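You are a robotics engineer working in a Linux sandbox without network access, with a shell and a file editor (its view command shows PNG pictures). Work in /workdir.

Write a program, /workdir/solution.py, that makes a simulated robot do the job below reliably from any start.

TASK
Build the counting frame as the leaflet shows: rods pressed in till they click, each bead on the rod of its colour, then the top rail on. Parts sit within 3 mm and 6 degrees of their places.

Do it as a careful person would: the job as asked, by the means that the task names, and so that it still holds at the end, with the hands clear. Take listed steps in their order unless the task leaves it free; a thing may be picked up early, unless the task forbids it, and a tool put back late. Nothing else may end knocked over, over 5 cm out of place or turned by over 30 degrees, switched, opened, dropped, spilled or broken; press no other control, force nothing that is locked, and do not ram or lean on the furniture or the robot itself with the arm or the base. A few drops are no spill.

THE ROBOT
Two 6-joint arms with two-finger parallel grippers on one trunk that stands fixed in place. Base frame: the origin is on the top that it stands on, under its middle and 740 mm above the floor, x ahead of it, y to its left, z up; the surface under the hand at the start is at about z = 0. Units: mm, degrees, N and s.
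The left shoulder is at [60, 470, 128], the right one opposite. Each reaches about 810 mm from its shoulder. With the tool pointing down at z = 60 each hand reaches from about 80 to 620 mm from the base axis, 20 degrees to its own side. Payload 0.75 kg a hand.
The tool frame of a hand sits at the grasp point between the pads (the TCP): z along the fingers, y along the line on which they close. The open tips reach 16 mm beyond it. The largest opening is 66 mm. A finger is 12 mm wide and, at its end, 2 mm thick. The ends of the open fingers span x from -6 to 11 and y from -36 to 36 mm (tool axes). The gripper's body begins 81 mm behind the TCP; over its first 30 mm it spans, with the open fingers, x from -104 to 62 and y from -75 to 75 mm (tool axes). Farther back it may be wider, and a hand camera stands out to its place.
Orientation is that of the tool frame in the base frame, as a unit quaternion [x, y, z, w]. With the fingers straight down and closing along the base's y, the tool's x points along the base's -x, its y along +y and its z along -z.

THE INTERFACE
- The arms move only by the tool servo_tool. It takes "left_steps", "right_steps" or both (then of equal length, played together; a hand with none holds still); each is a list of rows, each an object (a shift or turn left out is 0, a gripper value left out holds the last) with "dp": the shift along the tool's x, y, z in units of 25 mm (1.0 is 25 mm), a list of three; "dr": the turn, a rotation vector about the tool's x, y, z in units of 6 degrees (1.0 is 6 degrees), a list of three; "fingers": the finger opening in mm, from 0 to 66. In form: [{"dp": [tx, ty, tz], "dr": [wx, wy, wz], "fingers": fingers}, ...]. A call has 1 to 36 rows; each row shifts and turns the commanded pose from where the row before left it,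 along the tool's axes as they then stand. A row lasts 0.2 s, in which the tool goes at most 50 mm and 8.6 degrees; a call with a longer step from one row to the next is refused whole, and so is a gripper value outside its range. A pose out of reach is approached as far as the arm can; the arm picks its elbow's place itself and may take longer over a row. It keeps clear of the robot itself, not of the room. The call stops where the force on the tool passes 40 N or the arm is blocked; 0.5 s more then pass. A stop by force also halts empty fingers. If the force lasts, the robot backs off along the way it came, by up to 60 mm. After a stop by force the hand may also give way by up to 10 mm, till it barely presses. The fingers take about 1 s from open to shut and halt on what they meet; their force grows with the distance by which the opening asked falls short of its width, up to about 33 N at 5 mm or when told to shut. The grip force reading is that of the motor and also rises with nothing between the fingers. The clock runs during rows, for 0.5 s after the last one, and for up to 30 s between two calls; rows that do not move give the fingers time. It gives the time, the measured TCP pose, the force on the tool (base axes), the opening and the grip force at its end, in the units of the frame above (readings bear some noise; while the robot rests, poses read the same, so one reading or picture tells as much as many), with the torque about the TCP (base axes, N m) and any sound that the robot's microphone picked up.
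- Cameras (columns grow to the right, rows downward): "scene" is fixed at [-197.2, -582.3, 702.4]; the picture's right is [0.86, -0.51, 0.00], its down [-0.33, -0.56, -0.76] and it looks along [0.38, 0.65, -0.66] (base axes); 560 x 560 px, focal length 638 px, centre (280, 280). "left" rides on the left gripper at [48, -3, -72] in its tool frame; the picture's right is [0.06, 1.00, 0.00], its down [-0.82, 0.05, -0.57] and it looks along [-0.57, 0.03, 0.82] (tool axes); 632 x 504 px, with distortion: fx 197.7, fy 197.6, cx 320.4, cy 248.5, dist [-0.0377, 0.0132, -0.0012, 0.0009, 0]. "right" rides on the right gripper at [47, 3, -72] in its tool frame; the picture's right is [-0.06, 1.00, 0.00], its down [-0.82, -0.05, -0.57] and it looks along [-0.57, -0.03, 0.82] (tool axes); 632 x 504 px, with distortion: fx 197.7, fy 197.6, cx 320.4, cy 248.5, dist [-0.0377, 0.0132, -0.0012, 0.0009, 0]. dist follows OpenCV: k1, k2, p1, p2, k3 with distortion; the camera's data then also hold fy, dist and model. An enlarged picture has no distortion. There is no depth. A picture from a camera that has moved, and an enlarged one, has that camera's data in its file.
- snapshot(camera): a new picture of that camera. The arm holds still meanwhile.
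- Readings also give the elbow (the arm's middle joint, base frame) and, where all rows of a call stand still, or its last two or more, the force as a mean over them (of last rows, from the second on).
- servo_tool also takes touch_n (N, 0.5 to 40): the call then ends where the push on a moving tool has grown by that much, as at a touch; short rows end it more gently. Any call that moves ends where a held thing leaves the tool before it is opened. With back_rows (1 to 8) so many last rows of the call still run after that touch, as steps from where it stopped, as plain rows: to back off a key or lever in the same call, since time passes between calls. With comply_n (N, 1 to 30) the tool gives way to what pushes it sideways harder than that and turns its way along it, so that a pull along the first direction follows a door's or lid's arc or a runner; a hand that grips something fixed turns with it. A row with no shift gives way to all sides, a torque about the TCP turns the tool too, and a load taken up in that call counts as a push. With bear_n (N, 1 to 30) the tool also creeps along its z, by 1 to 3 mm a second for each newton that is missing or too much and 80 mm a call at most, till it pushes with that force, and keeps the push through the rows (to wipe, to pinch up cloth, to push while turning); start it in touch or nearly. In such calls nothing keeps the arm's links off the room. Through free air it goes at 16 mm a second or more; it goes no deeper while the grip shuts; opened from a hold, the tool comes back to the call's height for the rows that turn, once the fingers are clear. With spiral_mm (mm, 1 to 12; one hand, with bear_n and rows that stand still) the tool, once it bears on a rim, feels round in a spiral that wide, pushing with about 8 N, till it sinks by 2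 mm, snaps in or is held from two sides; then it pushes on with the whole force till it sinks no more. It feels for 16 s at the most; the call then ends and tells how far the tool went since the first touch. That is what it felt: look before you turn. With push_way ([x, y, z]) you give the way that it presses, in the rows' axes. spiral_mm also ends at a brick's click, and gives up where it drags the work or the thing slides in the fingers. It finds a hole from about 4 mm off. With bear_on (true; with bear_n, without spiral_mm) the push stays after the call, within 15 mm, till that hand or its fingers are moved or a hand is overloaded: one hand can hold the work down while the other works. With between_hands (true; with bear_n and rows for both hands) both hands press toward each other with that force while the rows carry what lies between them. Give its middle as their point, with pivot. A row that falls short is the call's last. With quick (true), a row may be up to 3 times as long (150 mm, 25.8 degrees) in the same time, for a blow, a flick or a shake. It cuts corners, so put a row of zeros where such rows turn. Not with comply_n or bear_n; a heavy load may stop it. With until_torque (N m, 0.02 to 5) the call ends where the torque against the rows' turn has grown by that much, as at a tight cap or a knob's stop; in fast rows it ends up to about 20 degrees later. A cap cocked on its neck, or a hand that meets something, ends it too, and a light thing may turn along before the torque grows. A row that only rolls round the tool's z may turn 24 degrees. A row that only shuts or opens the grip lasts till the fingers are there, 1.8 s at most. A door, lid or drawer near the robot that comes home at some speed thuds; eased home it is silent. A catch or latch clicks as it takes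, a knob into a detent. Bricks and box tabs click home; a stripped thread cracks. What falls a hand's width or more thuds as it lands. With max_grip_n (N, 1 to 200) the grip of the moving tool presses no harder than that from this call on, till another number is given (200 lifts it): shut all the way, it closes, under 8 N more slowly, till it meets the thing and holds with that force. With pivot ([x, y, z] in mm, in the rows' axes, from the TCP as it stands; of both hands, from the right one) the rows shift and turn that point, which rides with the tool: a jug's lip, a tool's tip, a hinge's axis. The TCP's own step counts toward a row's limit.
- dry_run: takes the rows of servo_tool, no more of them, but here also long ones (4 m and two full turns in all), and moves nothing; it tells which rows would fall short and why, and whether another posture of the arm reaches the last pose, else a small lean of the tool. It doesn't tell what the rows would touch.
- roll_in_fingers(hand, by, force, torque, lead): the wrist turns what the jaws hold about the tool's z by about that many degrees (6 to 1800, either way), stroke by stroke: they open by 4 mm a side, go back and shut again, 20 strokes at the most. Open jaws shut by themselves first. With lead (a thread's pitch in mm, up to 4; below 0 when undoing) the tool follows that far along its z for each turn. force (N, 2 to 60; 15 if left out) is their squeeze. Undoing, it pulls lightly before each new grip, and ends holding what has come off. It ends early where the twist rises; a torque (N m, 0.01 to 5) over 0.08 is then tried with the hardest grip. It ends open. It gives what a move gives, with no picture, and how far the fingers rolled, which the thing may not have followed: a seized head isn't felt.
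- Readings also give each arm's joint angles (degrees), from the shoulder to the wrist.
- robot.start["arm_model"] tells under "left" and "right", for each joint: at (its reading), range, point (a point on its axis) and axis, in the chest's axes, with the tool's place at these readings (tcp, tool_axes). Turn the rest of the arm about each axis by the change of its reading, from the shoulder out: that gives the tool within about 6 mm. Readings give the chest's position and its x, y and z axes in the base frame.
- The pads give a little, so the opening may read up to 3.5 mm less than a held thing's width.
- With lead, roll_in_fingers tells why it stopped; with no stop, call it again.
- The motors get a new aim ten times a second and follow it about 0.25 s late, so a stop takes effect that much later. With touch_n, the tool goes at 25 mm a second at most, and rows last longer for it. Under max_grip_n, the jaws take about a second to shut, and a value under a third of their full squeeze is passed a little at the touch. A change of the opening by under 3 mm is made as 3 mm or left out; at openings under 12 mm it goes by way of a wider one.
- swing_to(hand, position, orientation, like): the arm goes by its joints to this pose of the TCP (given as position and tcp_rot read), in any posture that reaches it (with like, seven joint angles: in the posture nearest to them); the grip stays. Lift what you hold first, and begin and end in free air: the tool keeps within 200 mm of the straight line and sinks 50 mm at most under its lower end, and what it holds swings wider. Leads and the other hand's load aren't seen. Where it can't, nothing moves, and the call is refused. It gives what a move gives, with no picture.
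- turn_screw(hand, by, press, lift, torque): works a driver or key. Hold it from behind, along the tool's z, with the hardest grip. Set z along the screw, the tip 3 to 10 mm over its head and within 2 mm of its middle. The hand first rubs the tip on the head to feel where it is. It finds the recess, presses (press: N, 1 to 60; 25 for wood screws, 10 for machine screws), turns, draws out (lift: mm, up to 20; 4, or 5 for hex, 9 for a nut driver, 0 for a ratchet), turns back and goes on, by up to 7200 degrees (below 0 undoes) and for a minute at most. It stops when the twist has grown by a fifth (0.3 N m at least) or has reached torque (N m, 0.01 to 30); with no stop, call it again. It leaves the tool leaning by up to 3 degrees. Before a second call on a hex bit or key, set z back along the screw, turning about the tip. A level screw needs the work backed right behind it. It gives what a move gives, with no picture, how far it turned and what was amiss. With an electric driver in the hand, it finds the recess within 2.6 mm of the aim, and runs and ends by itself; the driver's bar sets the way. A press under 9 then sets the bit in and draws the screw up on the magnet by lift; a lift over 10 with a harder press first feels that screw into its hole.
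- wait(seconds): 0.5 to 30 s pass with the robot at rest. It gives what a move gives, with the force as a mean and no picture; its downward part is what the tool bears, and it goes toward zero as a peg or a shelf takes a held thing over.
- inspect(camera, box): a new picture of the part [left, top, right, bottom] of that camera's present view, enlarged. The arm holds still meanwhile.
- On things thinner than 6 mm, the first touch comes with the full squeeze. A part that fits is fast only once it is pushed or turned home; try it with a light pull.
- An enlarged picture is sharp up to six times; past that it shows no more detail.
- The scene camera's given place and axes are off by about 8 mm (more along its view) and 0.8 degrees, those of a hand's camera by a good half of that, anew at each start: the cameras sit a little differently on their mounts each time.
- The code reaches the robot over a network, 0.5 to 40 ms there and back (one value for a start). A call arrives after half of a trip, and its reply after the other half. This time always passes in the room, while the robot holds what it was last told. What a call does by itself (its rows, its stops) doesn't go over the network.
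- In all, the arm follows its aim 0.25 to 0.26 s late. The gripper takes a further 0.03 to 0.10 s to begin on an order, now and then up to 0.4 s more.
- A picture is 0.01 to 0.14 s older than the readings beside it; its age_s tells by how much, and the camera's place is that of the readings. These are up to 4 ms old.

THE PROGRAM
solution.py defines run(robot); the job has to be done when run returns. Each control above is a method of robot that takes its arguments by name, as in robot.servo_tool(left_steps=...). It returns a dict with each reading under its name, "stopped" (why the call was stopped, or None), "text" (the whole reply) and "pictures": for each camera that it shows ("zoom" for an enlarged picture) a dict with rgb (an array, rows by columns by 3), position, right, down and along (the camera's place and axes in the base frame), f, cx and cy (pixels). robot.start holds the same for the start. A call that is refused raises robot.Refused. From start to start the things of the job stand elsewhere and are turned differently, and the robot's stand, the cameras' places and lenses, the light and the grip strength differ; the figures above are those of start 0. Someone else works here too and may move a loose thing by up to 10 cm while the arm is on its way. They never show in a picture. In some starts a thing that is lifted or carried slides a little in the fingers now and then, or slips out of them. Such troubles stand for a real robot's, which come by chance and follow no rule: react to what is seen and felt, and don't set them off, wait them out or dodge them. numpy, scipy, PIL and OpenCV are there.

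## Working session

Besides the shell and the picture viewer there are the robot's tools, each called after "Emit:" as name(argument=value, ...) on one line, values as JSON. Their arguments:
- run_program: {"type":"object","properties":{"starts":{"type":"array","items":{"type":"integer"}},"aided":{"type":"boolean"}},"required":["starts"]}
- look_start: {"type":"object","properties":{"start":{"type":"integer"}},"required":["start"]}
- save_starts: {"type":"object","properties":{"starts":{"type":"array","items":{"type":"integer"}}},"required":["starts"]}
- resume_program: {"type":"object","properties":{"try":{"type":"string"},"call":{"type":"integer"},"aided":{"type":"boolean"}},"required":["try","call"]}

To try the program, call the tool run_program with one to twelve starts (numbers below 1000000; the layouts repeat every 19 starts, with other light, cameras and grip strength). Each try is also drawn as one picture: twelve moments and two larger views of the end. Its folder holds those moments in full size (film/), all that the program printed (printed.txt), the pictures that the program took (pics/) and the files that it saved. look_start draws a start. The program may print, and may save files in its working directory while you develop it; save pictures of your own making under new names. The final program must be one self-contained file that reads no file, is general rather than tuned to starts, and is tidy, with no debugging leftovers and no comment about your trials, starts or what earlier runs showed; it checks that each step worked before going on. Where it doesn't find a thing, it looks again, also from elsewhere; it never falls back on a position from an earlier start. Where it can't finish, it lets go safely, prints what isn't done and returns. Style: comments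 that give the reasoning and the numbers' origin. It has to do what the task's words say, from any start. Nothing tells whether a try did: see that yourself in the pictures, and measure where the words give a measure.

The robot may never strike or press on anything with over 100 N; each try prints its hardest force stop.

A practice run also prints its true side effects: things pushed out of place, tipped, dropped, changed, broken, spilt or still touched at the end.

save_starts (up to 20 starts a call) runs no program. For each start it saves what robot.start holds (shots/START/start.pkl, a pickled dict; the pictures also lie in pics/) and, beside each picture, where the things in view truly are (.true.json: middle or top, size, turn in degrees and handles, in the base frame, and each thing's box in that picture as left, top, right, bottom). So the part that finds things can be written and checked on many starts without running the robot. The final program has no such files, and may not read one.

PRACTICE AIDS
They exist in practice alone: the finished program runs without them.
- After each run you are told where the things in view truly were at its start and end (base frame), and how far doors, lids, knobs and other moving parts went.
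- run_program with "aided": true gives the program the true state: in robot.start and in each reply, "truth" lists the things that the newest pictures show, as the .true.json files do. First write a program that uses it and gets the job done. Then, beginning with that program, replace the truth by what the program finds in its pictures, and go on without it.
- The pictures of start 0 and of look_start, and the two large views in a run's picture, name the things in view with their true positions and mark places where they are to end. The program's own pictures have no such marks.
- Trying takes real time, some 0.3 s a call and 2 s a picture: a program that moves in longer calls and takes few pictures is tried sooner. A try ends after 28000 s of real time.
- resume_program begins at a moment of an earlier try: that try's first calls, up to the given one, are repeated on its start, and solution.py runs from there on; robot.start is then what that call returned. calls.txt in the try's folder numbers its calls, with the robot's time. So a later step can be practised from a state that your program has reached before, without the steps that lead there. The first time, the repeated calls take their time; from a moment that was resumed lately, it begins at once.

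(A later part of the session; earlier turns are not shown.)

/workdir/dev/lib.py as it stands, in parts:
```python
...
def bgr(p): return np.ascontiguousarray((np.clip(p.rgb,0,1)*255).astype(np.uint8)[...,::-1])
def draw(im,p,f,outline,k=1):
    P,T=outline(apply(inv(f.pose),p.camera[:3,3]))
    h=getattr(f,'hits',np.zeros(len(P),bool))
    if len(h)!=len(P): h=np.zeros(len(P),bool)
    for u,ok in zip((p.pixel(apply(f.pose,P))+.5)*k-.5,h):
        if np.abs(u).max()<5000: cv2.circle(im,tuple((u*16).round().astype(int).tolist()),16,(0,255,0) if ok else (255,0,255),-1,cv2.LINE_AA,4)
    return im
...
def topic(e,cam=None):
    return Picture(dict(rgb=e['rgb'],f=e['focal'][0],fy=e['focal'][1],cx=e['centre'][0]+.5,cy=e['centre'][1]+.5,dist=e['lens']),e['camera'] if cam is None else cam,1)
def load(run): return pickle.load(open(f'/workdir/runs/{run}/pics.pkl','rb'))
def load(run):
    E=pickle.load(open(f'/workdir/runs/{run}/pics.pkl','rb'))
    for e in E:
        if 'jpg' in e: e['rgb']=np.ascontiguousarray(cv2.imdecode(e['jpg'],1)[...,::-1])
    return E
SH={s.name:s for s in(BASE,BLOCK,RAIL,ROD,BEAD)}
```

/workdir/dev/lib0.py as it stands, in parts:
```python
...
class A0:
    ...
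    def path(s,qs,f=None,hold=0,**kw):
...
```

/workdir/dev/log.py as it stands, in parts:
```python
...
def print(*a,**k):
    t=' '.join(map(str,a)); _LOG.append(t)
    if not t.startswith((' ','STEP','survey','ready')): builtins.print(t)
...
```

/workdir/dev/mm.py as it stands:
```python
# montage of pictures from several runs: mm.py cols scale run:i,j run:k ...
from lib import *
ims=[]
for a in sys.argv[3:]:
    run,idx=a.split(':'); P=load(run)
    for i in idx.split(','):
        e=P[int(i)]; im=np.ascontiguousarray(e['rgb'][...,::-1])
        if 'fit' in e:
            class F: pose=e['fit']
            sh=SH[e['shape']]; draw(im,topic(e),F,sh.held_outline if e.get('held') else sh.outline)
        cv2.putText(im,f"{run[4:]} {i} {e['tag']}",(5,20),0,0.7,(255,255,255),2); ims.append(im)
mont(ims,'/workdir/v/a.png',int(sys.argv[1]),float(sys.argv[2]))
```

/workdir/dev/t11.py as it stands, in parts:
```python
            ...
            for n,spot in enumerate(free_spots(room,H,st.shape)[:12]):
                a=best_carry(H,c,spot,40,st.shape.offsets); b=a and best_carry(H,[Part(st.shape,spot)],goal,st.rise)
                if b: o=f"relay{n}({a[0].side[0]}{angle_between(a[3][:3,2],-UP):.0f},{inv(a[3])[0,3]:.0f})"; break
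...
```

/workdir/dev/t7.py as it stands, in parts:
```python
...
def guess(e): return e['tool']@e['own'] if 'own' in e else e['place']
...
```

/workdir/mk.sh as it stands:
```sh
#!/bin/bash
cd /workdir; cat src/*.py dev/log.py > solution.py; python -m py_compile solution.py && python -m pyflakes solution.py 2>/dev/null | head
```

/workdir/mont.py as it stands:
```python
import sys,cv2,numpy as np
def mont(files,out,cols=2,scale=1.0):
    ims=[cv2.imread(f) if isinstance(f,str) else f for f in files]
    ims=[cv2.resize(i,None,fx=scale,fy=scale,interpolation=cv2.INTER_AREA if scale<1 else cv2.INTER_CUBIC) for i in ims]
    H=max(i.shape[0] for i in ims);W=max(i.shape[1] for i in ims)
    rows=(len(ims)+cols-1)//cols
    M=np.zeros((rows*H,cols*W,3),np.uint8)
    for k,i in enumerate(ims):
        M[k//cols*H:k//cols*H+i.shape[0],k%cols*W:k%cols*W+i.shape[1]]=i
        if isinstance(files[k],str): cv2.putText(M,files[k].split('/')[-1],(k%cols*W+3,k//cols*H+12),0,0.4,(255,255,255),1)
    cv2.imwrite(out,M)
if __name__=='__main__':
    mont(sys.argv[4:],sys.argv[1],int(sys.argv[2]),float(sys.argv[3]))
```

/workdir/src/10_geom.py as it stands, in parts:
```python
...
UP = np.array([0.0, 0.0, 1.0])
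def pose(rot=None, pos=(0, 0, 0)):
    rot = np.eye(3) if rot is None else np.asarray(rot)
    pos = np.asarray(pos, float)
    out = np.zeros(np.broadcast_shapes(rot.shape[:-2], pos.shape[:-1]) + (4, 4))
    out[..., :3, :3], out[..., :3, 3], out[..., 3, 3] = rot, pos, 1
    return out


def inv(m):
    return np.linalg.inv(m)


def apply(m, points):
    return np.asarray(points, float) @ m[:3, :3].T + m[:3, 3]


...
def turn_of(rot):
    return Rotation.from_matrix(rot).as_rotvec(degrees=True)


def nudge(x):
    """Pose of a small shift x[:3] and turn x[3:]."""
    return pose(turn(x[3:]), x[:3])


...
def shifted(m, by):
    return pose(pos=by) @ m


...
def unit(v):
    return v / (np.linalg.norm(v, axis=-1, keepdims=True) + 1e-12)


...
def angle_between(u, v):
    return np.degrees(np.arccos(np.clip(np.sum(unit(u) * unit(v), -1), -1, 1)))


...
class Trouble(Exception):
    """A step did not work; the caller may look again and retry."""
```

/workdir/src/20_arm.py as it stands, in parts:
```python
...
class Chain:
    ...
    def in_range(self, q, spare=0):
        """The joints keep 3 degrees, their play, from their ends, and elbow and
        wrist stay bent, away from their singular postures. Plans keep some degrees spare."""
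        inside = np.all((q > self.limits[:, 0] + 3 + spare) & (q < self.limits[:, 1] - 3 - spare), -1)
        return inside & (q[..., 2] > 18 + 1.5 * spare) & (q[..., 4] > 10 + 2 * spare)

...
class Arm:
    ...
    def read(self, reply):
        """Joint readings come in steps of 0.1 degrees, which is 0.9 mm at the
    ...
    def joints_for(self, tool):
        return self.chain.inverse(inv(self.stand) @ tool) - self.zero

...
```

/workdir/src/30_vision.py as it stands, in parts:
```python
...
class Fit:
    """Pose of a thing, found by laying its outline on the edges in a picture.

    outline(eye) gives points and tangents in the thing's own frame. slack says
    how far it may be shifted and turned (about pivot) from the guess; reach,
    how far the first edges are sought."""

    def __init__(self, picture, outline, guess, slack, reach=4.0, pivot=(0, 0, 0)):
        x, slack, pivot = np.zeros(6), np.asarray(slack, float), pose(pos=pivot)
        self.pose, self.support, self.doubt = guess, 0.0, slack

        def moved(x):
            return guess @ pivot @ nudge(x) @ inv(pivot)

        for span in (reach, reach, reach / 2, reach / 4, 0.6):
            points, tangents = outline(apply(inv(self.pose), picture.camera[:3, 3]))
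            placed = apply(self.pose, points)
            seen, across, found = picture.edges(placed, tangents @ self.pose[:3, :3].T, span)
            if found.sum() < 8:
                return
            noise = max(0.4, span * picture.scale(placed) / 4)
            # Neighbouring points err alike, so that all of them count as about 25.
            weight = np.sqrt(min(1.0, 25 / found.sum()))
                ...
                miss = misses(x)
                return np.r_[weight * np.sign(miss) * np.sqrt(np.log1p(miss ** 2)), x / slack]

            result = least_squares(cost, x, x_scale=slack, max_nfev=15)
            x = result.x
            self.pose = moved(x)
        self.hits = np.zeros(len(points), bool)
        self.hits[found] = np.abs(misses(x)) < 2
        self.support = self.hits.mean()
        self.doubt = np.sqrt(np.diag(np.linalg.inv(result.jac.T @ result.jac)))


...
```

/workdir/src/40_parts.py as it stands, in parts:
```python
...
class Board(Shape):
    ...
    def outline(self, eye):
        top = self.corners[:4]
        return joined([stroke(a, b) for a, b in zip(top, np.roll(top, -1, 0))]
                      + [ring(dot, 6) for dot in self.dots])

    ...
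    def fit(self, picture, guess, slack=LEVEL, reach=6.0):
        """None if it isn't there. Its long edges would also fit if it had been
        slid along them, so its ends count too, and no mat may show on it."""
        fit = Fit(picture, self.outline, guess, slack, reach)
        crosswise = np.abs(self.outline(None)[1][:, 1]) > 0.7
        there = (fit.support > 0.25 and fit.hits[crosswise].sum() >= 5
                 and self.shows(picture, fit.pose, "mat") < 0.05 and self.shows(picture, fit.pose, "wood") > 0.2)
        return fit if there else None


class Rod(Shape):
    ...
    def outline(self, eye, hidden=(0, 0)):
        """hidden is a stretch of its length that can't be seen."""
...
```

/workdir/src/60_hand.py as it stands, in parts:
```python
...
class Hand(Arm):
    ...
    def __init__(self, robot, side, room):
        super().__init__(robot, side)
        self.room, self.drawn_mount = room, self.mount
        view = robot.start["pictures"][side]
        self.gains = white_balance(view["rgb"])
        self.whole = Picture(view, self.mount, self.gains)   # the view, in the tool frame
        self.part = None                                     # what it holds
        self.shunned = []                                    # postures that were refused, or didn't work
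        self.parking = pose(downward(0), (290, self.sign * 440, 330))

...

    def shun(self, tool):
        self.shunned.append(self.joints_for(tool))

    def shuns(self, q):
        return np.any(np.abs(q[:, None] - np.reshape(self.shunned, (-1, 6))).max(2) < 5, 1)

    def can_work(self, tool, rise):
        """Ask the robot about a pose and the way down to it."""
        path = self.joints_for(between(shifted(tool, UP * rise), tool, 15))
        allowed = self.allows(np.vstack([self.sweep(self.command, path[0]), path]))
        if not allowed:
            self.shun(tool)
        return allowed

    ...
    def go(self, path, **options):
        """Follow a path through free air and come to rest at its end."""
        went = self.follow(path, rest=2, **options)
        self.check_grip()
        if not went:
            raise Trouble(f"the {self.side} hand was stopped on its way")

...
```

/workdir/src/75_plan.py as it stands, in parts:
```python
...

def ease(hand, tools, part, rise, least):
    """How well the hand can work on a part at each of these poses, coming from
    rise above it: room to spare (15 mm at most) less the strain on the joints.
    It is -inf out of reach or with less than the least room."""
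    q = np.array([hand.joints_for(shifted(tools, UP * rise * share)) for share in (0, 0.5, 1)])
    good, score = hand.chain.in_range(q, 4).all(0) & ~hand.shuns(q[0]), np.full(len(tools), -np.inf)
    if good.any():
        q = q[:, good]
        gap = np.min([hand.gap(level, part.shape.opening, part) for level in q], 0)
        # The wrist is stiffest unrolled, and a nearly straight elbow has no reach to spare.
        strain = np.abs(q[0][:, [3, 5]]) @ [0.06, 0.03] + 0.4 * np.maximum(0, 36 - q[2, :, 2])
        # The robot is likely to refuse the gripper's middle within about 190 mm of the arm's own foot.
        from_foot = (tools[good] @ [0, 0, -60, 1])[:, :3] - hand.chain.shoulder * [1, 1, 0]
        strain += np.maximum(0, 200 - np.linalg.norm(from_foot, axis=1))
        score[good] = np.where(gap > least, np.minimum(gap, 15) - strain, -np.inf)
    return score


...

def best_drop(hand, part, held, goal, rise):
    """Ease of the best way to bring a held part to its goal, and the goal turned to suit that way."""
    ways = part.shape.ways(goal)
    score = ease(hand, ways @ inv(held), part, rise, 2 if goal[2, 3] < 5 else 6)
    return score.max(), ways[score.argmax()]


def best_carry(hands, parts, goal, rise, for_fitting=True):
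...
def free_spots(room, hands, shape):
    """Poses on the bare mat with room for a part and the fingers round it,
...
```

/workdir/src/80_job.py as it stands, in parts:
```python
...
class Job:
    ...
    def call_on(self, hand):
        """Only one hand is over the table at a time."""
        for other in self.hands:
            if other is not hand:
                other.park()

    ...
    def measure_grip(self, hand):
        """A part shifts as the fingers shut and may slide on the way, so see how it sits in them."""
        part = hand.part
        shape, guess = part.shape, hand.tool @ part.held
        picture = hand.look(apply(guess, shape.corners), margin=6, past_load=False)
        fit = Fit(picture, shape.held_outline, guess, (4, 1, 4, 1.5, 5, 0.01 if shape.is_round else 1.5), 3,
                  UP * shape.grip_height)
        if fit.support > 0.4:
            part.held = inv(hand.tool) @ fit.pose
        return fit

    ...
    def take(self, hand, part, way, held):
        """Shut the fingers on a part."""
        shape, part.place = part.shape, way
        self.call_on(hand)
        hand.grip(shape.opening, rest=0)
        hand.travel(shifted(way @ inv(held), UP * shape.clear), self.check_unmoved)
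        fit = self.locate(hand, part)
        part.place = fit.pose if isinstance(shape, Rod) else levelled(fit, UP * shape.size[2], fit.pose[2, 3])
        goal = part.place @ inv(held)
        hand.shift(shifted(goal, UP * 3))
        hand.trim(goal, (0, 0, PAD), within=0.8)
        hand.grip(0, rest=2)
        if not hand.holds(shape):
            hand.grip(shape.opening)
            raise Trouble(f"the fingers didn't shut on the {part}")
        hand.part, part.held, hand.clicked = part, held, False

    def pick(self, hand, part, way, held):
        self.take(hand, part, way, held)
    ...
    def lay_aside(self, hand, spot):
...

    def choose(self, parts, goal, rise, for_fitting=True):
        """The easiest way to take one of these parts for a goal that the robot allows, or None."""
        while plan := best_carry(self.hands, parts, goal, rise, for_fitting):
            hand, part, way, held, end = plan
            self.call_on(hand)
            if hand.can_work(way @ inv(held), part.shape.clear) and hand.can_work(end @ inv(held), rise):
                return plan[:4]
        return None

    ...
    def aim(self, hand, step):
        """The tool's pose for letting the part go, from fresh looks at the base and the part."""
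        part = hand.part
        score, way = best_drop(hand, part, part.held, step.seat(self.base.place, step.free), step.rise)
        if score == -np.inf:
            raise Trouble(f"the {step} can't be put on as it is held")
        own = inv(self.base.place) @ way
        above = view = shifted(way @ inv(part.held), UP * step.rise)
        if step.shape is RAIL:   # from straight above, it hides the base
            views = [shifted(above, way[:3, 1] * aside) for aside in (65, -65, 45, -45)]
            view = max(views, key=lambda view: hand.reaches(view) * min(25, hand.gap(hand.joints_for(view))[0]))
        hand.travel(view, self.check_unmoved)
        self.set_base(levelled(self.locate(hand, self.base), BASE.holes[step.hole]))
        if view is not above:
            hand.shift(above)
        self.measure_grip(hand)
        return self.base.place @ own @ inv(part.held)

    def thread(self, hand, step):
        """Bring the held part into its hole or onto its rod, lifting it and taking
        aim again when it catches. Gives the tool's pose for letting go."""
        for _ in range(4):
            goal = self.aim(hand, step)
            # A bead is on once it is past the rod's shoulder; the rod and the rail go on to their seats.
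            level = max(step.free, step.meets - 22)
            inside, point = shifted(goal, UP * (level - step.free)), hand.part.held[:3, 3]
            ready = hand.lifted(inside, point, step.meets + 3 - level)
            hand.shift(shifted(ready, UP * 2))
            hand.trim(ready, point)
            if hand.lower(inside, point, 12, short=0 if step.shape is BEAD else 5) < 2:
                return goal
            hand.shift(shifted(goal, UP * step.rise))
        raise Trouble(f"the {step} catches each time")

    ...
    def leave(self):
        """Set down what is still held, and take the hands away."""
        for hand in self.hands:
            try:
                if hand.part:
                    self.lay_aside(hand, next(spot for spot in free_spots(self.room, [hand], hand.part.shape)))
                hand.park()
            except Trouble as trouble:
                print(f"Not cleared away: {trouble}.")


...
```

```bash
cd /workdir && export PYTHONPATH=dev:$PYTHONPATH && cat > dev/t30.py <<'E'
from lib import *
import time
ims=[]
for run,i in [('022_start10',25),('022_start10',111),('022_start35',96),('018_start20',135),('022_start35',70)]:
    P=load(run); e=P[i]; p=topic(e); shape=SH[e['shape']]; guess=e['guess']; t=time.time()
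    res=[]
    for dx in (0,-6,6):
        for dz in (0,-6,6,-12,12):
            f=Fit(p, shape.held_outline, guess@pose(pos=(dx,0,dz)), (4, 1, 4, 1.5, 5, 0.01 if shape.is_round else 1.5), 3, UP * shape.grip_height)
            d=inv(guess)@f.pose; h=UP*shape.grip_height
            res.append((f.support,dx,dz,apply(d,h)-h,turn_of(d[:3,:3]),f))
    print(run,i,shape.name,'t',time.time()-t)
    for r in [res[0]]+sorted(res,key=lambda r:-r[0])[:4]: print('   %.2f'%r[0],*r[1:5])
    ims.append(draw(bgr(p),p,max(res,key=lambda r:r[0])[5],shape.held_outline))
mont(ims[:4],'v/a.png',2,0.8)
E
python dev/t30.py; sed -n '/STEP rod/,/STEP red/p' runs/022_start10/log.txt | cut -c1-200 | head -50
```

```text
022_start10 25 rod t 0.8236310482025146
   0.74 0 0 [-5.54 -0.06  6.45] [-0.04 -2.69  0.  ]
   0.91 6 -6 [-0.72 -0.05  0.67] [-0.   -0.24 -0.  ]
   0.87 0 -6 [-0.76 -0.04 -2.73] [ 0.03 -0.86 -0.  ]
   0.87 6 -12 [-0.76 -0.04 -5.03] [ 0.07 -1.27 -0.  ]
   0.78 0 -12 [-1.92 -0.02 -7.47] [ 0.01 -2.56 -0.  ]
022_start10 111 top rail t 0.7737102508544922
   0.54 0 0 [ 0.03 -0.95  0.15] [-0.13 -0.21  0.95]
   0.54 0 0 [ 0.03 -0.95  0.15] [-0.13 -0.21  0.95]
   0.54 0 -6 [ 0.02 -0.95  0.09] [-0.13 -0.28  0.95]
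   0.54 0 6 [ 0.05 -0.95  0.23] [-0.15 -0.12  0.96]
   0.54 0 -12 [ 0.01 -0.95  0.04] [-0.14 -0.33  0.96]
022_start35 96 bead t 0.9118740558624268
   0.69 0 0 [ 1.71 -0.06 -4.11] [-0.37  2.23  0.  ]
   0.75 -6 0 [ 1.51 -0.06 -3.96] [-0.37  2.71  0.  ]
   0.69 0 -6 [ 2.43  0.01 -4.51] [-0.35  1.51  0.  ]
   0.69 0 0 [ 1.71 -0.06 -4.11] [-0.37  2.23  0.  ]
   0.66 6 -6 [ 3.15  0.05 -4.79] [-0.33  1.84  0.  ]
018_start20 135 top rail t 0.8318591117858887
   0.82 0 0 [-1.84  0.08 -3.83] [-0.25  1.39 -0.27]
   0.82 0 0 [-1.84  0.08 -3.83] [-0.25  1.39 -0.27]
   0.82 0 -6 [-1.84  0.08 -3.84] [-0.22  1.38 -0.27]
   0.82 0 6 [-1.83  0.07 -3.81] [-0.26  1.39 -0.27]
   0.74 0 -12 [ 0.32  0.14 -4.55] [ 0.26  1.92 -0.25]
022_start35 70 bead t 0.9383175373077393
   0.75 0 0 [-2.43 -0.82  0.15] [ 0.32  0.99 -0.  ]
   0.76 6 -6 [-2.1  -0.8  -0.05] [0.35 0.45 0.  ]
   0.75 0 0 [-2.43 -0.82  0.15] [ 0.32  0.99 -0.  ]
   0.75 -6 0 [-2.69 -0.83  0.26] [0.26 1.06 0.  ]
   0.47 -6 6 [-5.14 -1.04  2.91] [ 0.16 -4.43 -0.  ]
STEP rod at the red dot t 107.2
  pick rod left lean 0 at [331.38 314.33   7.  ] [ 30.  -3. 119.  -2.  66. -29.]
   [22] locate rod: sup 1.00 d [-0.01 -0.72  0.14] [-0.03  0.   -0.  ]
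   trim True [ 0.61 -0.38 -0.75] [ 0.03  0.17 -0.  ]
   [24] locate base: sup 0.96 d [ 0.49  0.22 -0.01] [-0.11 -0.05  0.04]
   [25] grip: sup 0.75 d [-5.53 -0.05  6.43] [-0.04 -2.69  0.  ] tip [-1.69 -0.11  6.52] w 8.6 g 26.4
   trim False [ 0.27 -1.37  2.89] [0.6  0.3  0.13]
   lower 20.8 click False F [ 1.8 -3.1 20.8] lat/z/Fz/est: 1.2/26/0/3 1.1/26/8/6 1.1/26/17/10 1.6/26/21/13 tilt [-1.16 -0.72  0.15]
   [27] locate base: sup 0.95 d [-0.13 -0.32  0.06] [-0.1  -0.05 -0.07]
   [28] grip: sup 0.73 d [-0.33 -0.01  0.23] [ 0.12 -0.22  0.  ] tip [-0.03  0.17  0.23] w 8.6 g 26.1
   trim True [-0.02 -0.01 -1.06] [ 0.25  0.26 -0.15]
   lower 2.3 click False F [-3.9  4.9 13.6] lat/z/Fz/est: 0.8/19/-1/-2 0.3/17/3/-2 0.2/15/1/-1 0.2/15/3/1 0.3/12/2/-0 0.7/10/2/0 0.5/9/5/2 0.4/8/6/5 0.2/8/5/6 0.2/7/10/9 0.2/7/14/12 tilt [-0.22 -0.12 
   [30] locate base: sup 0.95 d [ 0.23 -0.04  0.02] [-0.1  -0.11 -0.16]
   [31] grip: sup 0.70 d [ 0.51 -0.01 -0.7 ] [-0.03 -0.73  0.  ] tip [ 1.56 -0.05 -0.69] w 8.6 g 25.9
   trim True [-0.13 -0.13 -0.11] [ 0.29  0.27 -0.06]
   lower 1.4 click False F [-1.4  3.2 14.4] lat/z/Fz/est: 0.7/21/1/1 0.1/19/3/0 0.7/16/1/-1 0.5/14/2/-1 0.5/12/2/-1 0.9/11/5/1 0.4/9/4/1 0.2/8/4/3 0.3/7/8/6 0.4/7/11/8 0.3/6/17/11 0.4/6/14/15 tilt [-0
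   !! send ['do', 'mount', 'lower'] True None ['heard: snap'] t 194.2 [260.47 126.59  98.97]
   lower 9.3 click True F [ 3.5 -3.3 25.9] lat/z/Fz/est: 0.4/6/5/3 0.3/6/9/7 0.4/6/14/10 0.4/6/18/14 0.4/6/22/17 0.9/4/26/19 tilt [ 0.04 -0.27 -0.03]
   [32] locate base: sup 0.92 d [0.09 0.86 0.  ] [-0.09 -0.07 -0.84]
   [33] locate rod: sup 1.00 d [-0.01 -0.28  0.08] [-0.07 -0.08 -0.  ]
STEP rod at the blue dot t 198.3
  pick rod left lean 0 at [324.73 363.89   7.  ] [ 22.  -8. 124.  -2.  65. -37.]
   [34] locate rod: sup 0.95 d [-0.78 -1.02 -0.14] [ 0.01 -0.3  -0.  ]
   trim True [-0.09  0.65 -0.77] [0.39 1.2  0.24]
   [36] locate base: sup 0.92 d [-0.37  0.01 -0.06] [-0.08 -0.04  0.04]
   [37] grip: sup 0.93 d [ 0.47 -0.05  0.62] [ 0.25 -0.73  0.  ] tip [1.52 0.31 0.62] w 8.6 g 26.6
   trim True [ 0.47 -0.21 -0.42] [0.41 0.01 0.02]
   lower -0.1 click False F [-2.9  7.9  0.5] lat/z/Fz/est: 0.4/20/4/-0 0.9/17/-3/-2 0.3/15/1/-2 0.6/14/-1/-1 0.5/13/3/1 0.6/10/1/0 1.3/6/2/-2 0.9/5/0/-2 tilt [ 0.32 -0.06 -0.05]
   !! send ['do', 'mount', 'lower'] True None ['heard: snap'] t 227.9 [211.31  90.92 100.77]
   lower 5.4 click True F [-0.5  5.1 14.7] lat/z/Fz/est: 0.5/3/2/1 0.7/2/2/1 0.7/2/3/4 0.7/2/12/8 0.9/1/12/11 0.7/0/15/13 tilt [ 0.68 -0.15 -0.06]
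   [38] locate base: sup 0.88 d [-0.04  0.66 -0.16] [-0.06 -0.07 -0.11]
   [39] locate rod: sup 0.98 d [-0.02 -0.32  0.09] [-0.07 -0.07  0.  ]
STEP rod at the yellow dot t 232.2
  pick rod left lean 0 at [318.08 413.44   7.  ] [ 13. -12. 128.  -2.  65.  -1.]
   [40] locate rod: sup 0.95 d [-1.61 -0.01 -0.09] [-0.05 -0.45  0.  ]
   trim True [ 0.32 -0.1   0.11] [0.28 0.72 0.1 ]
   [42] locate base: sup 0.90 d [0.2  0.08 0.2 ] [-0.04 -0.11 -0.03]
   [43] grip: sup 0.91 d [-0.15 -0.04  0.25] [-0.1  -0.53  0.  ] tip [ 0.6  -0.18  0.25] w 8.6 g 26.1
   trim True [-0.11  0.33 -0.13] [ 0.1  -0.08 -0.06]
   lower 0.1 click False F [0.3 2.5 2.6] lat/z/Fz/est: 0.6/20/0/-1 0.6/19/1/-0 0.5/18/4/3 1.0/14/1/-0 1.3/10/-0/-3 0.7/10/1/-0 1.5/9/4/2 0.3/5/3/-0 tilt [-0.3  -0.32 -0.2 ]
   !! send ['do', 'mount', 'lower'] True None ['heard: snap'] t 265.8 [162.54  52.1  101.08]
   lower 5.3 click True F [ 1.  -4.7 22.5] lat/z/Fz/est: 0.6/4/1/1 0.9/1/4/1 0.6/1/8/4 0.6/1/8/7 0.6/1/11/10 0.4/1/19/14 0.4/0/22/17 tilt [ 0.09 -0.3  -0.16]
   [44] locate base: sup 0.92 d [ 0.03 -0.31  0.14] [-0.   -0.14 -0.06]
   [45] locate rod: sup 0.93 d [0.25 0.25 0.03] [ 0.23 -0.16 -0.  ]
STEP red bead at the red dot t 270.8
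```

View /workdir/v/a.png

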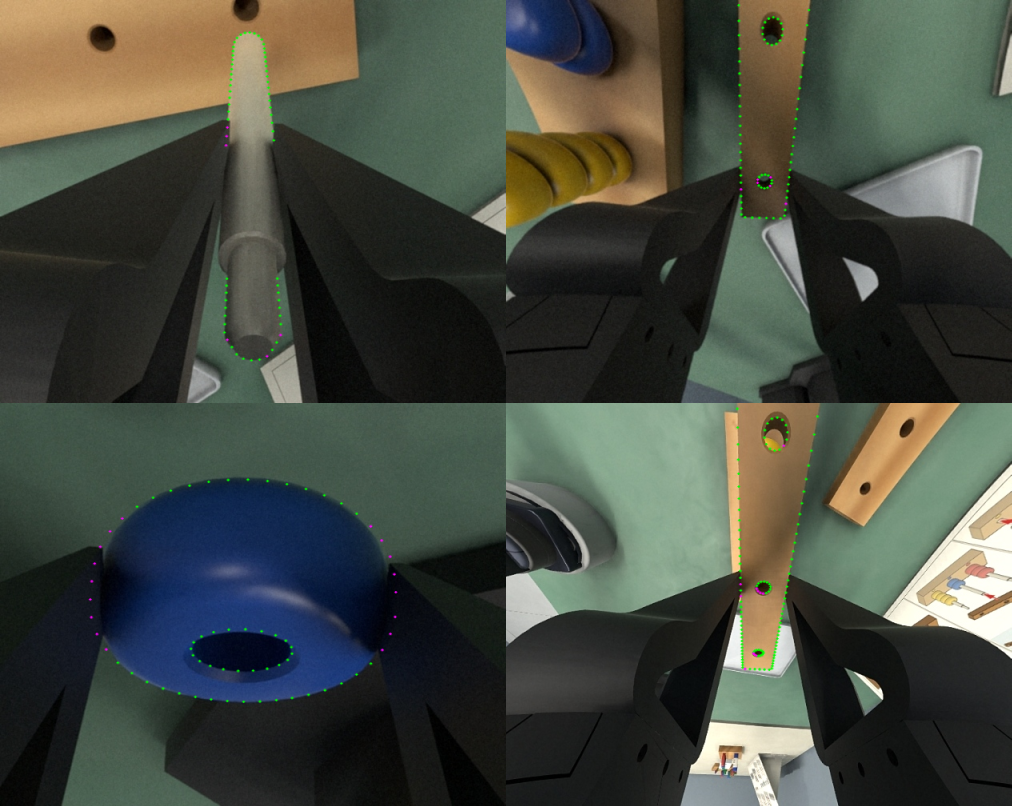

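```bash
cd /workdir && export PYTHONPATH=dev:$PYTHONPATH && python - <<'E'
import re
p='src/30_vision.py'; s=open(p).read()
s=s.replace('''    how far it may be shifted and turned (about pivot) from the guess; reach,
    how far the first edges are sought."""

    def __init__(self, picture, outline, guess, slack, reach=4.0, pivot=(0, 0, 0)):
        x, slack, pivot = np.zeros(6), np.asarray(slack, float), pose(pos=pivot)
        self.pose, self.support, self.doubt = guess, 0.0, slack

        def moved(x):
            return guess @ pivot @ nudge(x) @ inv(pivot)

''','''    how far it may be shifted and turned (about pivot) from the guess; reach,
    how far the first edges are sought from the guess shifted by first."""

    def __init__(self, picture, outline, guess, slack, reach=4.0, pivot=(0, 0, 0), first=(0, 0, 0)):
        x, slack, pivot = np.r_[first, np.zeros(3)], np.asarray(slack, float), pose(pos=pivot)

        def moved(x):
            return guess @ pivot @ nudge(x) @ inv(pivot)

        self.pose, self.support, self.doubt, self.stray = moved(x), 0.0, slack, 0.0
''')
s=s.replace('''        self.support = self.hits.mean()
''','''        self.support, self.stray = self.hits.mean(), np.linalg.norm(x / slack)
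''')
open(p,'w').write(s)
E
cat > dev/t30.py <<'E'
from lib import *
import time,os
from multiprocessing import Pool
def one(run):
    out=[]
    for i,e in enumerate(load(run)):
        if not e.get('held'): continue
        p=topic(e); shape=SH[e['shape']]; guess=e['guess']; res=[]
        for dx in (0,-5,5):
            for dz in (0,-5,5):
                f=Fit(p, shape.held_outline, guess, (4, 1, 4, 1.5, 5, 0.01 if shape.is_round else 1.5), 3, UP * shape.grip_height,(dx,0,dz))
                d=inv(guess)@f.pose; h=UP*shape.grip_height
                res.append((f.support,f.stray,apply(d,h)-h,turn_of(d[:3,:3]),d[:3,3],f.doubt))
        b=max(res,key=lambda r:r[0]-0.03*r[1]); lean=angle_between(e['tool'][:3,2],-guess[:3,2])
        out.append((run,i,shape.name,lean,res[0],b))
    return out
if __name__=='__main__':
    runs=[os.path.basename(r) for a in sys.argv[1:] for r in sorted(glob.glob(f'runs/{a}_*'))]
    R=sum(Pool(2).map(one,runs),[]); pickle.dump(R,open('v/mg.pkl','wb'))
    for run,i,n,lean,a,b in R:
        if np.abs(a[2]-b[2]).max()>0.7 or np.abs(b[2]).max()>2: print(run,i,n,'lean %.0f'%lean,'%.2f'%a[0],a[2],a[3][1].round(1),'-> %.2f'%b[0],b[2],b[3][1].round(1))
    for n in('rod','bead','top rail'):
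        for L in(0,10,20,30):
            r=[x[5] for x in R if x[2]==n and abs(x[3]-L)<5]
            if r: print(n,L,len(r),'sup',np.percentile([x[0] for x in r],[0,50]),'mean',np.mean([x[2] for x in r],0),'sd',np.std([x[2] for x in r],0),'doubt',np.mean([x[5] for x in r],0))
E
time python dev/t30.py 018 022
```

```text
018_start20 27 rod lean 0 0.88 [-0.83  0.05  2.16] -0.5 -> 0.88 [-0.83  0.05  2.16] -0.5
018_start20 33 rod lean 0 0.85 [-0.24  0.07  0.5 ] 0.0 -> 0.95 [-0.26  0.08 -1.47] -0.3
018_start20 135 top rail lean 0 0.82 [-1.84  0.08 -3.83] 1.4 -> 0.82 [-1.83  0.08 -3.83] 1.4
018_start21 73 bead lean 30 0.76 [-2.    0.17  0.51] 2.3 -> 0.76 [-2.    0.17  0.51] 2.3
022_start10 25 rod lean 0 0.74 [-5.54 -0.06  6.45] -2.7 -> 0.94 [-0.81 -0.05  0.77] -0.3
022_start10 115 top rail lean 10 0.72 [-0.27  0.01 -0.35] 0.1 -> 0.78 [-1.08 -0.02 -0.06] -0.1
022_start26 50 bead lean 0 0.90 [-0.11  0.13  2.07] -1.2 -> 0.90 [-0.11  0.13  2.07] -1.2
022_start26 56 bead lean 10 0.92 [0.34 0.16 2.24] -0.9 -> 0.92 [0.34 0.16 2.24] -0.9
022_start31 74 bead lean 10 0.87 [-0.17 -0.13  2.21] -0.3 -> 0.87 [-0.17 -0.13  2.21] -0.3
022_start35 70 bead lean 30 0.75 [-2.43 -0.82  0.15] 1.0 -> 0.75 [-2.38 -0.82  0.12] 0.9
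022_start35 96 bead lean 31 0.69 [ 1.71 -0.06 -4.11] 2.2 -> 0.69 [ 1.71 -0.06 -4.11] 2.2
rod 0 37 sup [0.73 0.92] mean [-0.16 -0.14  0.34] sd [0.55 0.22 0.79] doubt [0.35 0.04 0.38 0.04 0.2  0.01]
rod 10 2 sup [0.93 0.94] mean [-0.12  0.   -0.21] sd [0.   0.01 0.24] doubt [0.47 0.03 0.33 0.04 0.28 0.01]
bead 0 32 sup [0.85 0.9 ] mean [-0.12 -0.08  0.73] sd [0.36 0.25 0.58] doubt [0.14 0.06 0.23 0.66 0.67 0.01]
bead 10 42 sup [0.79 0.87] mean [-0.35 -0.03  0.61] sd [0.7  0.22 0.75] doubt [0.22 0.06 0.25 0.62 0.66 0.01]
bead 20 14 sup [0.83 0.89] mean [-0.25 -0.05  0.61] sd [0.45 0.21 0.64] doubt [0.3  0.07 0.25 0.56 0.68 0.01]
bead 30 22 sup [0.69 0.76] mean [-0.7  -0.01  0.2 ] sd [0.88 0.28 1.2 ] doubt [0.44 0.08 0.27 0.53 0.73 0.01]
top rail 0 7 sup [0.8  0.82] mean [-0.53 -0.12 -0.05] sd [0.72 0.21 1.67] doubt [0.1  0.12 0.17 1.19 0.18 0.06]
top rail 10 3 sup [0.54 0.77] mean [-0.33 -0.3  -0.03] sd [0.53 0.46 0.14] doubt [0.14 0.12 0.25 1.19 0.32 0.07]
real	0m41.701s
user	1m19.669s
sys	0m0.393s
```

```bash
cd /workdir && export PYTHONPATH=dev:$PYTHONPATH && sed -i 's/a=best_carry(H,c,spot,40,st.shape.offsets)/a=best_carry(H,c,spot,40,False)/' dev/t11.py && (python dev/t11.py > v/t11a.txt &  sed "s/^if __name__=='__main__':/Bead.leans=(0,10,20)\nif __name__=='__main__':/" dev/t11.py > dev/t11b.py && python dev/t11b.py > v/t11b.txt; wait); paste -d'\n' v/t11a.txt v/t11b.txt | cut -c1-220
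```

```text
0 [137.  50.] l0 l0 l0 r0 r0 r10 r0 r0 r10 r10 r10 r10 l0 t 2.4
0 [137.  50.] l0 l0 l0 r0 r0 r10 r0 r0 r10 r10 r10 r10 l0 t 2.1
1 [257.  55.] l0 l0 l0 r0 r0 r10 r10 r10 r30 l30 relay0(r0,-0) r20 l0 t 3.5
1 [257.  55.] l0 l0 l0 r0 r0 r10 r10 r10 relay0(r0,0) relay0(r0,-0) relay0(r0,-0) r20 l0 t 3.8
2 [410.  34.] l0 l10 l10 r10 r10 r10 l30 r30 relay0(r0,0) relay0(r0,-0) relay0(r0,-0) relay0(r0,0) l20 t 4.6
2 [410.  34.] l0 l10 l10 r10 r10 r10 relay0(r0,-0) relay0(r0,-0) relay0(r0,0) relay0(r0,-0) relay0(r0,-0) relay0(r0,0) l20 t 4.7
3 [227.  34.] l0 l0 l0 r0 r0 r10 r0 r0 r0 r0 r10 r10 l0 t 1.9
3 [227.  34.] l0 l0 l0 r0 r0 r10 r0 r0 r0 r0 r10 r10 l0 t 1.8
4 [190.  25.] l0 l0 l0 r0 r0 r20 r0 r0 r10 r10 r10 r10 l20 t 2.2
4 [190.  25.] l0 l0 l0 r0 r0 r20 r0 r0 r10 r10 r10 r10 l20 t 2.0
5 [244.   7.] l0 l0 l0 r10 r10 r10 r0 r0 r0 r0 r10 r10 l0 t 2.4
5 [244.   7.] l0 l0 l0 r10 r10 r10 r0 r0 r0 r0 r10 r10 l0 t 2.1
6 [251.  26.] l0 l0 l0 r0 r0 r10 r0 r0 r10 r10 r10 r10 l30 t 2.6
6 [251.  26.] l0 l0 l0 r0 r0 r10 r0 r0 r10 r10 r10 r10 l30 t 2.4
7 [161. 103.] l0 l0 l0 r0 r0 r10 r10 r10 r30 l10 l20 r30 l0 t 2.6
7 [161. 103.] l0 l0 l0 r0 r0 r10 r10 r10 relay0(r0,-0) l10 l20 relay0(r0,-0) l0 t 3.1
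8 [274.  33.] l0 l0 l0 r10 r10 r30 r0 r0 r0 r0 r10 r10 l0 t 1.9
8 [274.  33.] l0 l0 l0 r10 r10 r10 r0 r0 r0 r0 r10 r10 l0 t 1.8
9 [271.  66.] l0 l0 l0 r20 r20 r20 r30 r30 r10 r10 r10 r10 l0 t 2.2
9 [271.  66.] l0 l0 l0 r20 r20 r20 relay0(r0,-0) relay0(r10,2) r10 r10 r10 r10 l0 t 2.9
10 [211.  94.] l0 l0 l0 l10 l20 r30 r10 r10 r0 r0 r10 r10 l40 t 2.9
10 [211.  94.] l0 l0 l0 l10 l20 relay0(r0,0) r10 r10 r0 r0 r10 r10 l40 t 3.2
11 [215.  94.] l0 l0 l0 r10 r10 r10 l10 r30 r30 l0 l20 l30 l10 t 2.9
11 [215.  94.] l0 l0 l0 r10 r10 r10 l10 relay0(r0,-0) relay0(r0,0) l0 l20 relay0(r0,0) l10 t 3.6
12 [224. 177.] l0 l0 l0 l0 l10 r20 l0 l10 l30 l10 l20 relay0(r20,4) l0 t 3.9
12 [224. 177.] l0 l0 l0 l0 l10 r20 l0 l10 relay3(r20,4) l10 l20 relay5(r0,-0) l0 t 10.5
13 [335.  45.] l10 l0 l0 r30 r30 r20 r30 r30 r10 r10 r10 r10 l0 t 2.1
13 [335.  45.] l10 l0 l0 r20 r20 r20 relay0(r0,0) relay0(r0,0) r10 r10 r10 r10 l0 t 2.3
14 [227.  32.] l0 l0 l0 r10 r10 relay0(r40,7) r0 r0 r30 r0 r10 r10 l0 t 2.8
14 [227.  32.] l0 l0 l0 r10 r10 relay0(r40,7) r0 r0 r0 r0 r10 r10 l0 t 2.5
15 [288.  64.] l0 l0 l0 r30 r30 r30 r10 r10 r0 r0 r10 r10 l0 t 2.3
15 [288.  64.] l0 l0 l0 relay0(r0,0) relay0(r0,-0) relay0(r0,0) r10 r10 r0 r0 r10 r10 l0 t 3.4
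16 [199. 250.] l0 l0 l0 l20 relay0(r0,0) relay0(r0,-0) l30 l30 relay0(r0,-0) l20 l30 relay0(r0,0) l0 t 3.6
16 [199. 250.] l0 l0 l0 l20 relay0(r0,0) relay0(r0,-0) relay0(r0,0) relay0(r0,0) relay0(r0,-0) l20 relay0(r0,-0) relay0(r0,0) l0 t 3.7
17 [252. -12.] l0 l0 l10 r10 r10 r10 r0 r0 r0 r0 r10 r10 l0 t 2.1
17 [252. -12.] l0 l0 l10 r10 r10 r10 r0 r0 r0 r0 r10 r10 l0 t 1.9
18 [269.  71.] l0 l0 l0 l10 l30 r30 l10 r10 r0 r0 r0 r10 l0 t 3.1
18 [269.  71.] l0 l0 l0 l10 relay0(r0,-0) relay0(r0,-0) l10 r10 r0 r0 r0 r10 l0 t 3.8
```

```bash
cd /workdir && grep -l "left the tool\|slipped" runs/*/log.txt runs/*/printed.txt 2>/dev/null; grep -h -B4 -A3 "left the tool" runs/*/log.txt | cut -c1-240; ls runs | tr '\n' ' '; grep -h "Looking again" runs/01[5-9]*/printed.txt runs/02*/printed.txt | sort | uniq -c
```

```text
runs/022_start23/log.txt
runs/022_start23/printed.txt
STEP top rail t 545.0
  pick top rail left lean 20 at [114.25 320.65   0.  ] [ 65.  -6. 144.   5.  60.   9.]
   [100] locate top rail: sup 1.00 d [-0.55 -0.39 -0.22] [-0.04  0.03 -0.01]
   trim True [-0.01  0.47 -0.02] [0.67 0.4  0.03]
   !! send ['do', 'mount', 'thread', 'aim', 'travel', 'follow'] False stopped in row 4 (left hand): the held thing left the tool; the commanded pose is now the measured one [] t 565.5 [116.06 315.66 146.7 ]
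Looking again: the top rail slipped out of the fingers.
survey: [('base', [186.0, 26.0, 0.0]), ('rod block', [306.0, 288.0, 0.0]), ('top rail', [115.0, 293.0, 0.0])]
STEP top rail t 587.0
002_start1 003_start18 003_start6 004_start1 005_start1 006_start1 007_start3 008_start0 008_start12 008_start16 008_start2 008_start4 008_start9 009_start0 009_start16 009_start2 009_start9 010_start0 010_start7 010_start9 011_start7 012_start7 012_start9 013_start7 014_start0 014_start12 014_start16 014_start18 014_start2 014_start9 015_start3 016_start3 017_start10 017_start3 018_start10 018_start20 018_start21 018_start23 018_start26 018_start31 019_start10 020_start14 021_start14 022_start10 022_start23 022_start26 022_start31 022_start33 022_start35       1 Looking again: no top rail is left.
     11 Looking again: no top rail, or the base or the leaflet, is to be seen.
      6 Looking again: the base isn't where it was.
      5 Looking again: the blue bead at the blue dot can't be put on as it is held.
      3 Looking again: the left hand doesn't reach that far.
      7 Looking again: the left hand was stopped on its way: None.
      1 Looking again: the left hand was stopped on its way: stopped in row 1 (left hand): the force on the tool changed by as much as was asked; the commanded pose now lies on the row's line, as far along as the tool got.
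      3 Looking again: the left hand was stopped on its way: stopped in row 2 (left hand): the force on the tool changed by as much as was asked; the commanded pose now lies on the row's line, as far along as the tool got.
      1 Looking again: the left hand was stopped on its way: stopped in row 3 (left hand): the force on the tool changed by as much as was asked; the commanded pose now lies on the row's line, as far along as the tool got.
      1 Looking again: the red bead isn't where it was.
      1 Looking again: the right hand doesn't reach that far.
      3 Looking again: the right hand finds no free way.
      1 Looking again: the rod at the blue dot didn't click.
      1 Looking again: the rod block isn't where it was.
      1 Looking again: the rod isn't where it was.
      1 Looking again: the top rail slipped out of the fingers.
      4 Looking again: the yellow bead isn't where it was.
```

```bash
cd /workdir && export PYTHONPATH=dev:$PYTHONPATH && for r in 022_start10 022_start23 022_start26 022_start31 022_start33; do echo $r $(sed -n '/STEP top rail/,$p' runs/$r/log.txt | grep "locate base" | cut -c1-36); done; python - <<'E'
from lib import *
A=[]
for r in '022_start10 022_start23 022_start26 022_start31 022_start33'.split():
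    P=load(r); i=[k for k,e in enumerate(P) if e['tag']=='aim/locate'][-1]; A.append(f'{r}:{i}')
A.append(f'{r}:{len(P)-2}')
import os; os.system('python dev/mm.py 3 0.6 '+' '.join(A))
E
```

```text
022_start10 [114] locate base: sup 0.38 d [-0 [116] locate base: sup 0.86 d [-0
022_start23 [109] locate base: sup 0.29 d [0. [111] locate base: sup 0.78 d [ 0
022_start26 [97] locate base: sup 0.32 d [-0. [99] locate base: sup 0.76 d [-0.
022_start31 [97] locate base: sup 0.38 d [ 0. [99] locate base: sup 0.71 d [0.1
022_start33 [98] locate base: sup 0.44 d [ 1. [100] locate base: sup 0.83 d [ 0
```

View /workdir/v/a.png

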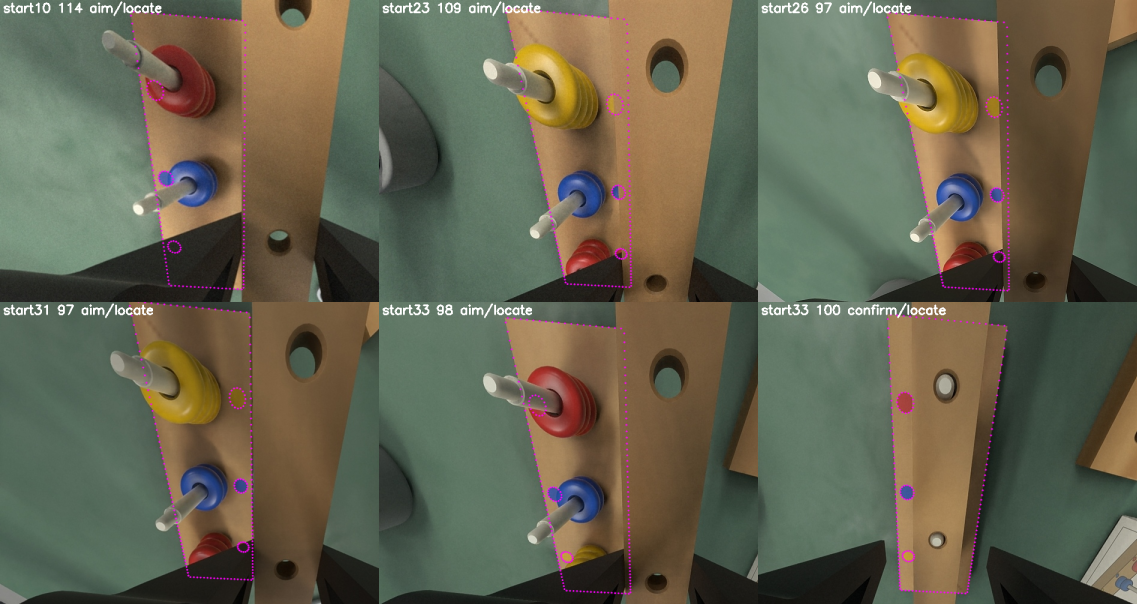

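```bash
cd /workdir && export PYTHONPATH=dev:$PYTHONPATH && python - <<'E'
def sub(p,*pairs):
    s=open(p).read()
    for a,b in zip(pairs[::2],pairs[1::2]):
        assert s.count(a)==1,(p,a,s.count(a))
        s=s.replace(a,b)
    open(p,'w').write(s)
sub('src/40_parts.py','''        slid along them, so its ends count too, and no mat may show on it."""''',
'''        slid along them, so its ends count too, and no mat may show on it. The
        fingers and a held rail can hide two thirds of its outline."""''','fit.support > 0.25 and','fit.support > 0.2 and')
sub('src/60_hand.py','''        self.shunned = []                                    # postures that were refused, or didn't work
''','''        self.shunned = []                                    # postures that didn't work, each with a penalty
''','''    def shun(self, tool):
        self.shunned.append(self.joints_for(tool))

    def shuns(self, q):
        return np.any(np.abs(q[:, None] - np.reshape(self.shunned, (-1, 6))).max(2) < 5, 1)
''','''    def shun(self, tool, penalty=20.0):
        """Have later plans prefer other postures to this one."""
        self.shunned.append((self.joints_for(tool), penalty))

    def dislike(self, q):
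        return sum(np.where(np.abs(q - bad).max(1) < 5, penalty, 0) for bad, penalty in self.shunned)
''','''            self.shun(tool)
''','''            self.shun(tool, np.inf)
''')
sub('src/75_plan.py','''def ease(hand, tools, part, rise, least):''','''def ease(hand, tools, part, rise, least, spare=4):''',
'''hand.chain.in_range(q, 4).all(0) & ~hand.shuns(q[0]), np''','''hand.chain.in_range(q, spare).all(0), np''',
'''np.linalg.norm(from_foot, axis=1))
''','''np.linalg.norm(from_foot, axis=1)) + hand.dislike(q[0])
''',
'''def best_drop(hand, part, held, goal, rise):
    """Ease of the best way to bring a held part to its goal, and the goal turned to suit that way."""
    ways = part.shape.ways(goal)
    score = ease(hand, ways @ inv(held), part, rise, 2 if goal[2, 3] < 5 else 6)
''','''def best_drop(hand, part, held, goal, rise):
    """Ease of the best way to bring a part to its goal, and the goal turned to suit that way.
    Until it is in the hand, some room and reach are kept spare for a grip that turns out otherwise."""
    ways = part.shape.ways(goal)
    least, spare = (2, 0.5) if hand.part else (2 if goal[2, 3] < 5 else 6, 4)
    score = ease(hand, ways @ inv(held), part, rise, least, spare)
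''')
sub('src/80_job.py','''        """A part shifts as the fingers shut and may slide on the way, so see how it sits in them."""''',
'''        """A part shifts as the fingers shut and may slide on the way, so see how it sits in them.
        Its outline can settle on the fingers' edges instead, hence several first guesses."""''',
'''        fit = Fit(picture, shape.held_outline, guess, (4, 1, 4, 1.5, 5, 0.01 if shape.is_round else 1.5), 3,
                  UP * shape.grip_height)
''','''        slack = (4, 1, 4, 1.5, 5, 0.01 if shape.is_round else 1.5)
        fits = [Fit(picture, shape.held_outline, guess, slack, 3, UP * shape.grip_height, (x, 0, z))
                for x in (0, -5, 5) for z in (0, -5, 5)]
        fit = max(fits, key=lambda fit: fit.support - 0.03 * fit.stray)
''',
'''        shape, part.place = part.shape, way
        self.call_on(hand)
''','''        shape, part.place, shunned = part.shape, way, len(hand.shunned)
        self.call_on(hand)
        hand.shun(way @ inv(held))   # unless it works out
''','''        hand.part, part.held, hand.clicked = part, held, False
''','''        hand.part, part.held, hand.clicked = part, held, False
        del hand.shunned[shunned:]
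''',
'''    def choose(self, parts,''','''    def set_down(self, hand):
        """Lay the held part on the first free spot that the hand can get to."""
        part = hand.part
        for spot in free_spots(self.room, [hand], part.shape)[::3]:
            score, way = best_drop(hand, part, part.held, spot, part.shape.clear)
            if score > -10 and hand.can_work(way @ inv(part.held), part.shape.clear):
                return self.lay_aside(hand, spot)
        raise Trouble(f"there is no room to set the {part} down")

    def choose(self, parts,''',
'''        if score == -np.inf:
            raise Trouble(f"the {step} can't be put on as it is held")''','''        if score == -np.inf:
            self.set_down(hand)
            raise Trouble(f"the {step} can't be put on as it is held")''',
'''        aim again when it catches. Gives the tool's pose for letting go."""
        for _ in range(4):
            goal = self.aim(hand, step)
''','''        aim again when it catches. The camera is least sure of how far ahead of it the
        part is, so later tries also go a little beyond and short of the aim. Gives
        the tool's pose for letting go."""
        for ahead in (0, 0, -1.5, 1.5):
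            goal = self.aim(hand, step)
            goal = shifted(goal, ahead * unit(-goal[:3, 0] * [1, 1, 0]))
''','''        raise Trouble(f"the {step} catches each time")''','''        hand.shun(goal)
        raise Trouble(f"the {step} catches each time")''',
'''                    self.lay_aside(hand, next(spot for spot in free_spots(self.room, [hand], hand.part.shape)))
''','''                    self.set_down(hand)
''')
E
cat > dev/ed.py <<'E'
def sub(p,*pairs):
    s=open(p).read()
    for a,b in zip(pairs[::2],pairs[1::2]):
        assert s.count(a)==1,(p,a,s.count(a))
        s=s.replace(a,b)
    open(p,'w').write(s)
E
./mk.sh
```

```text
(no output)
```

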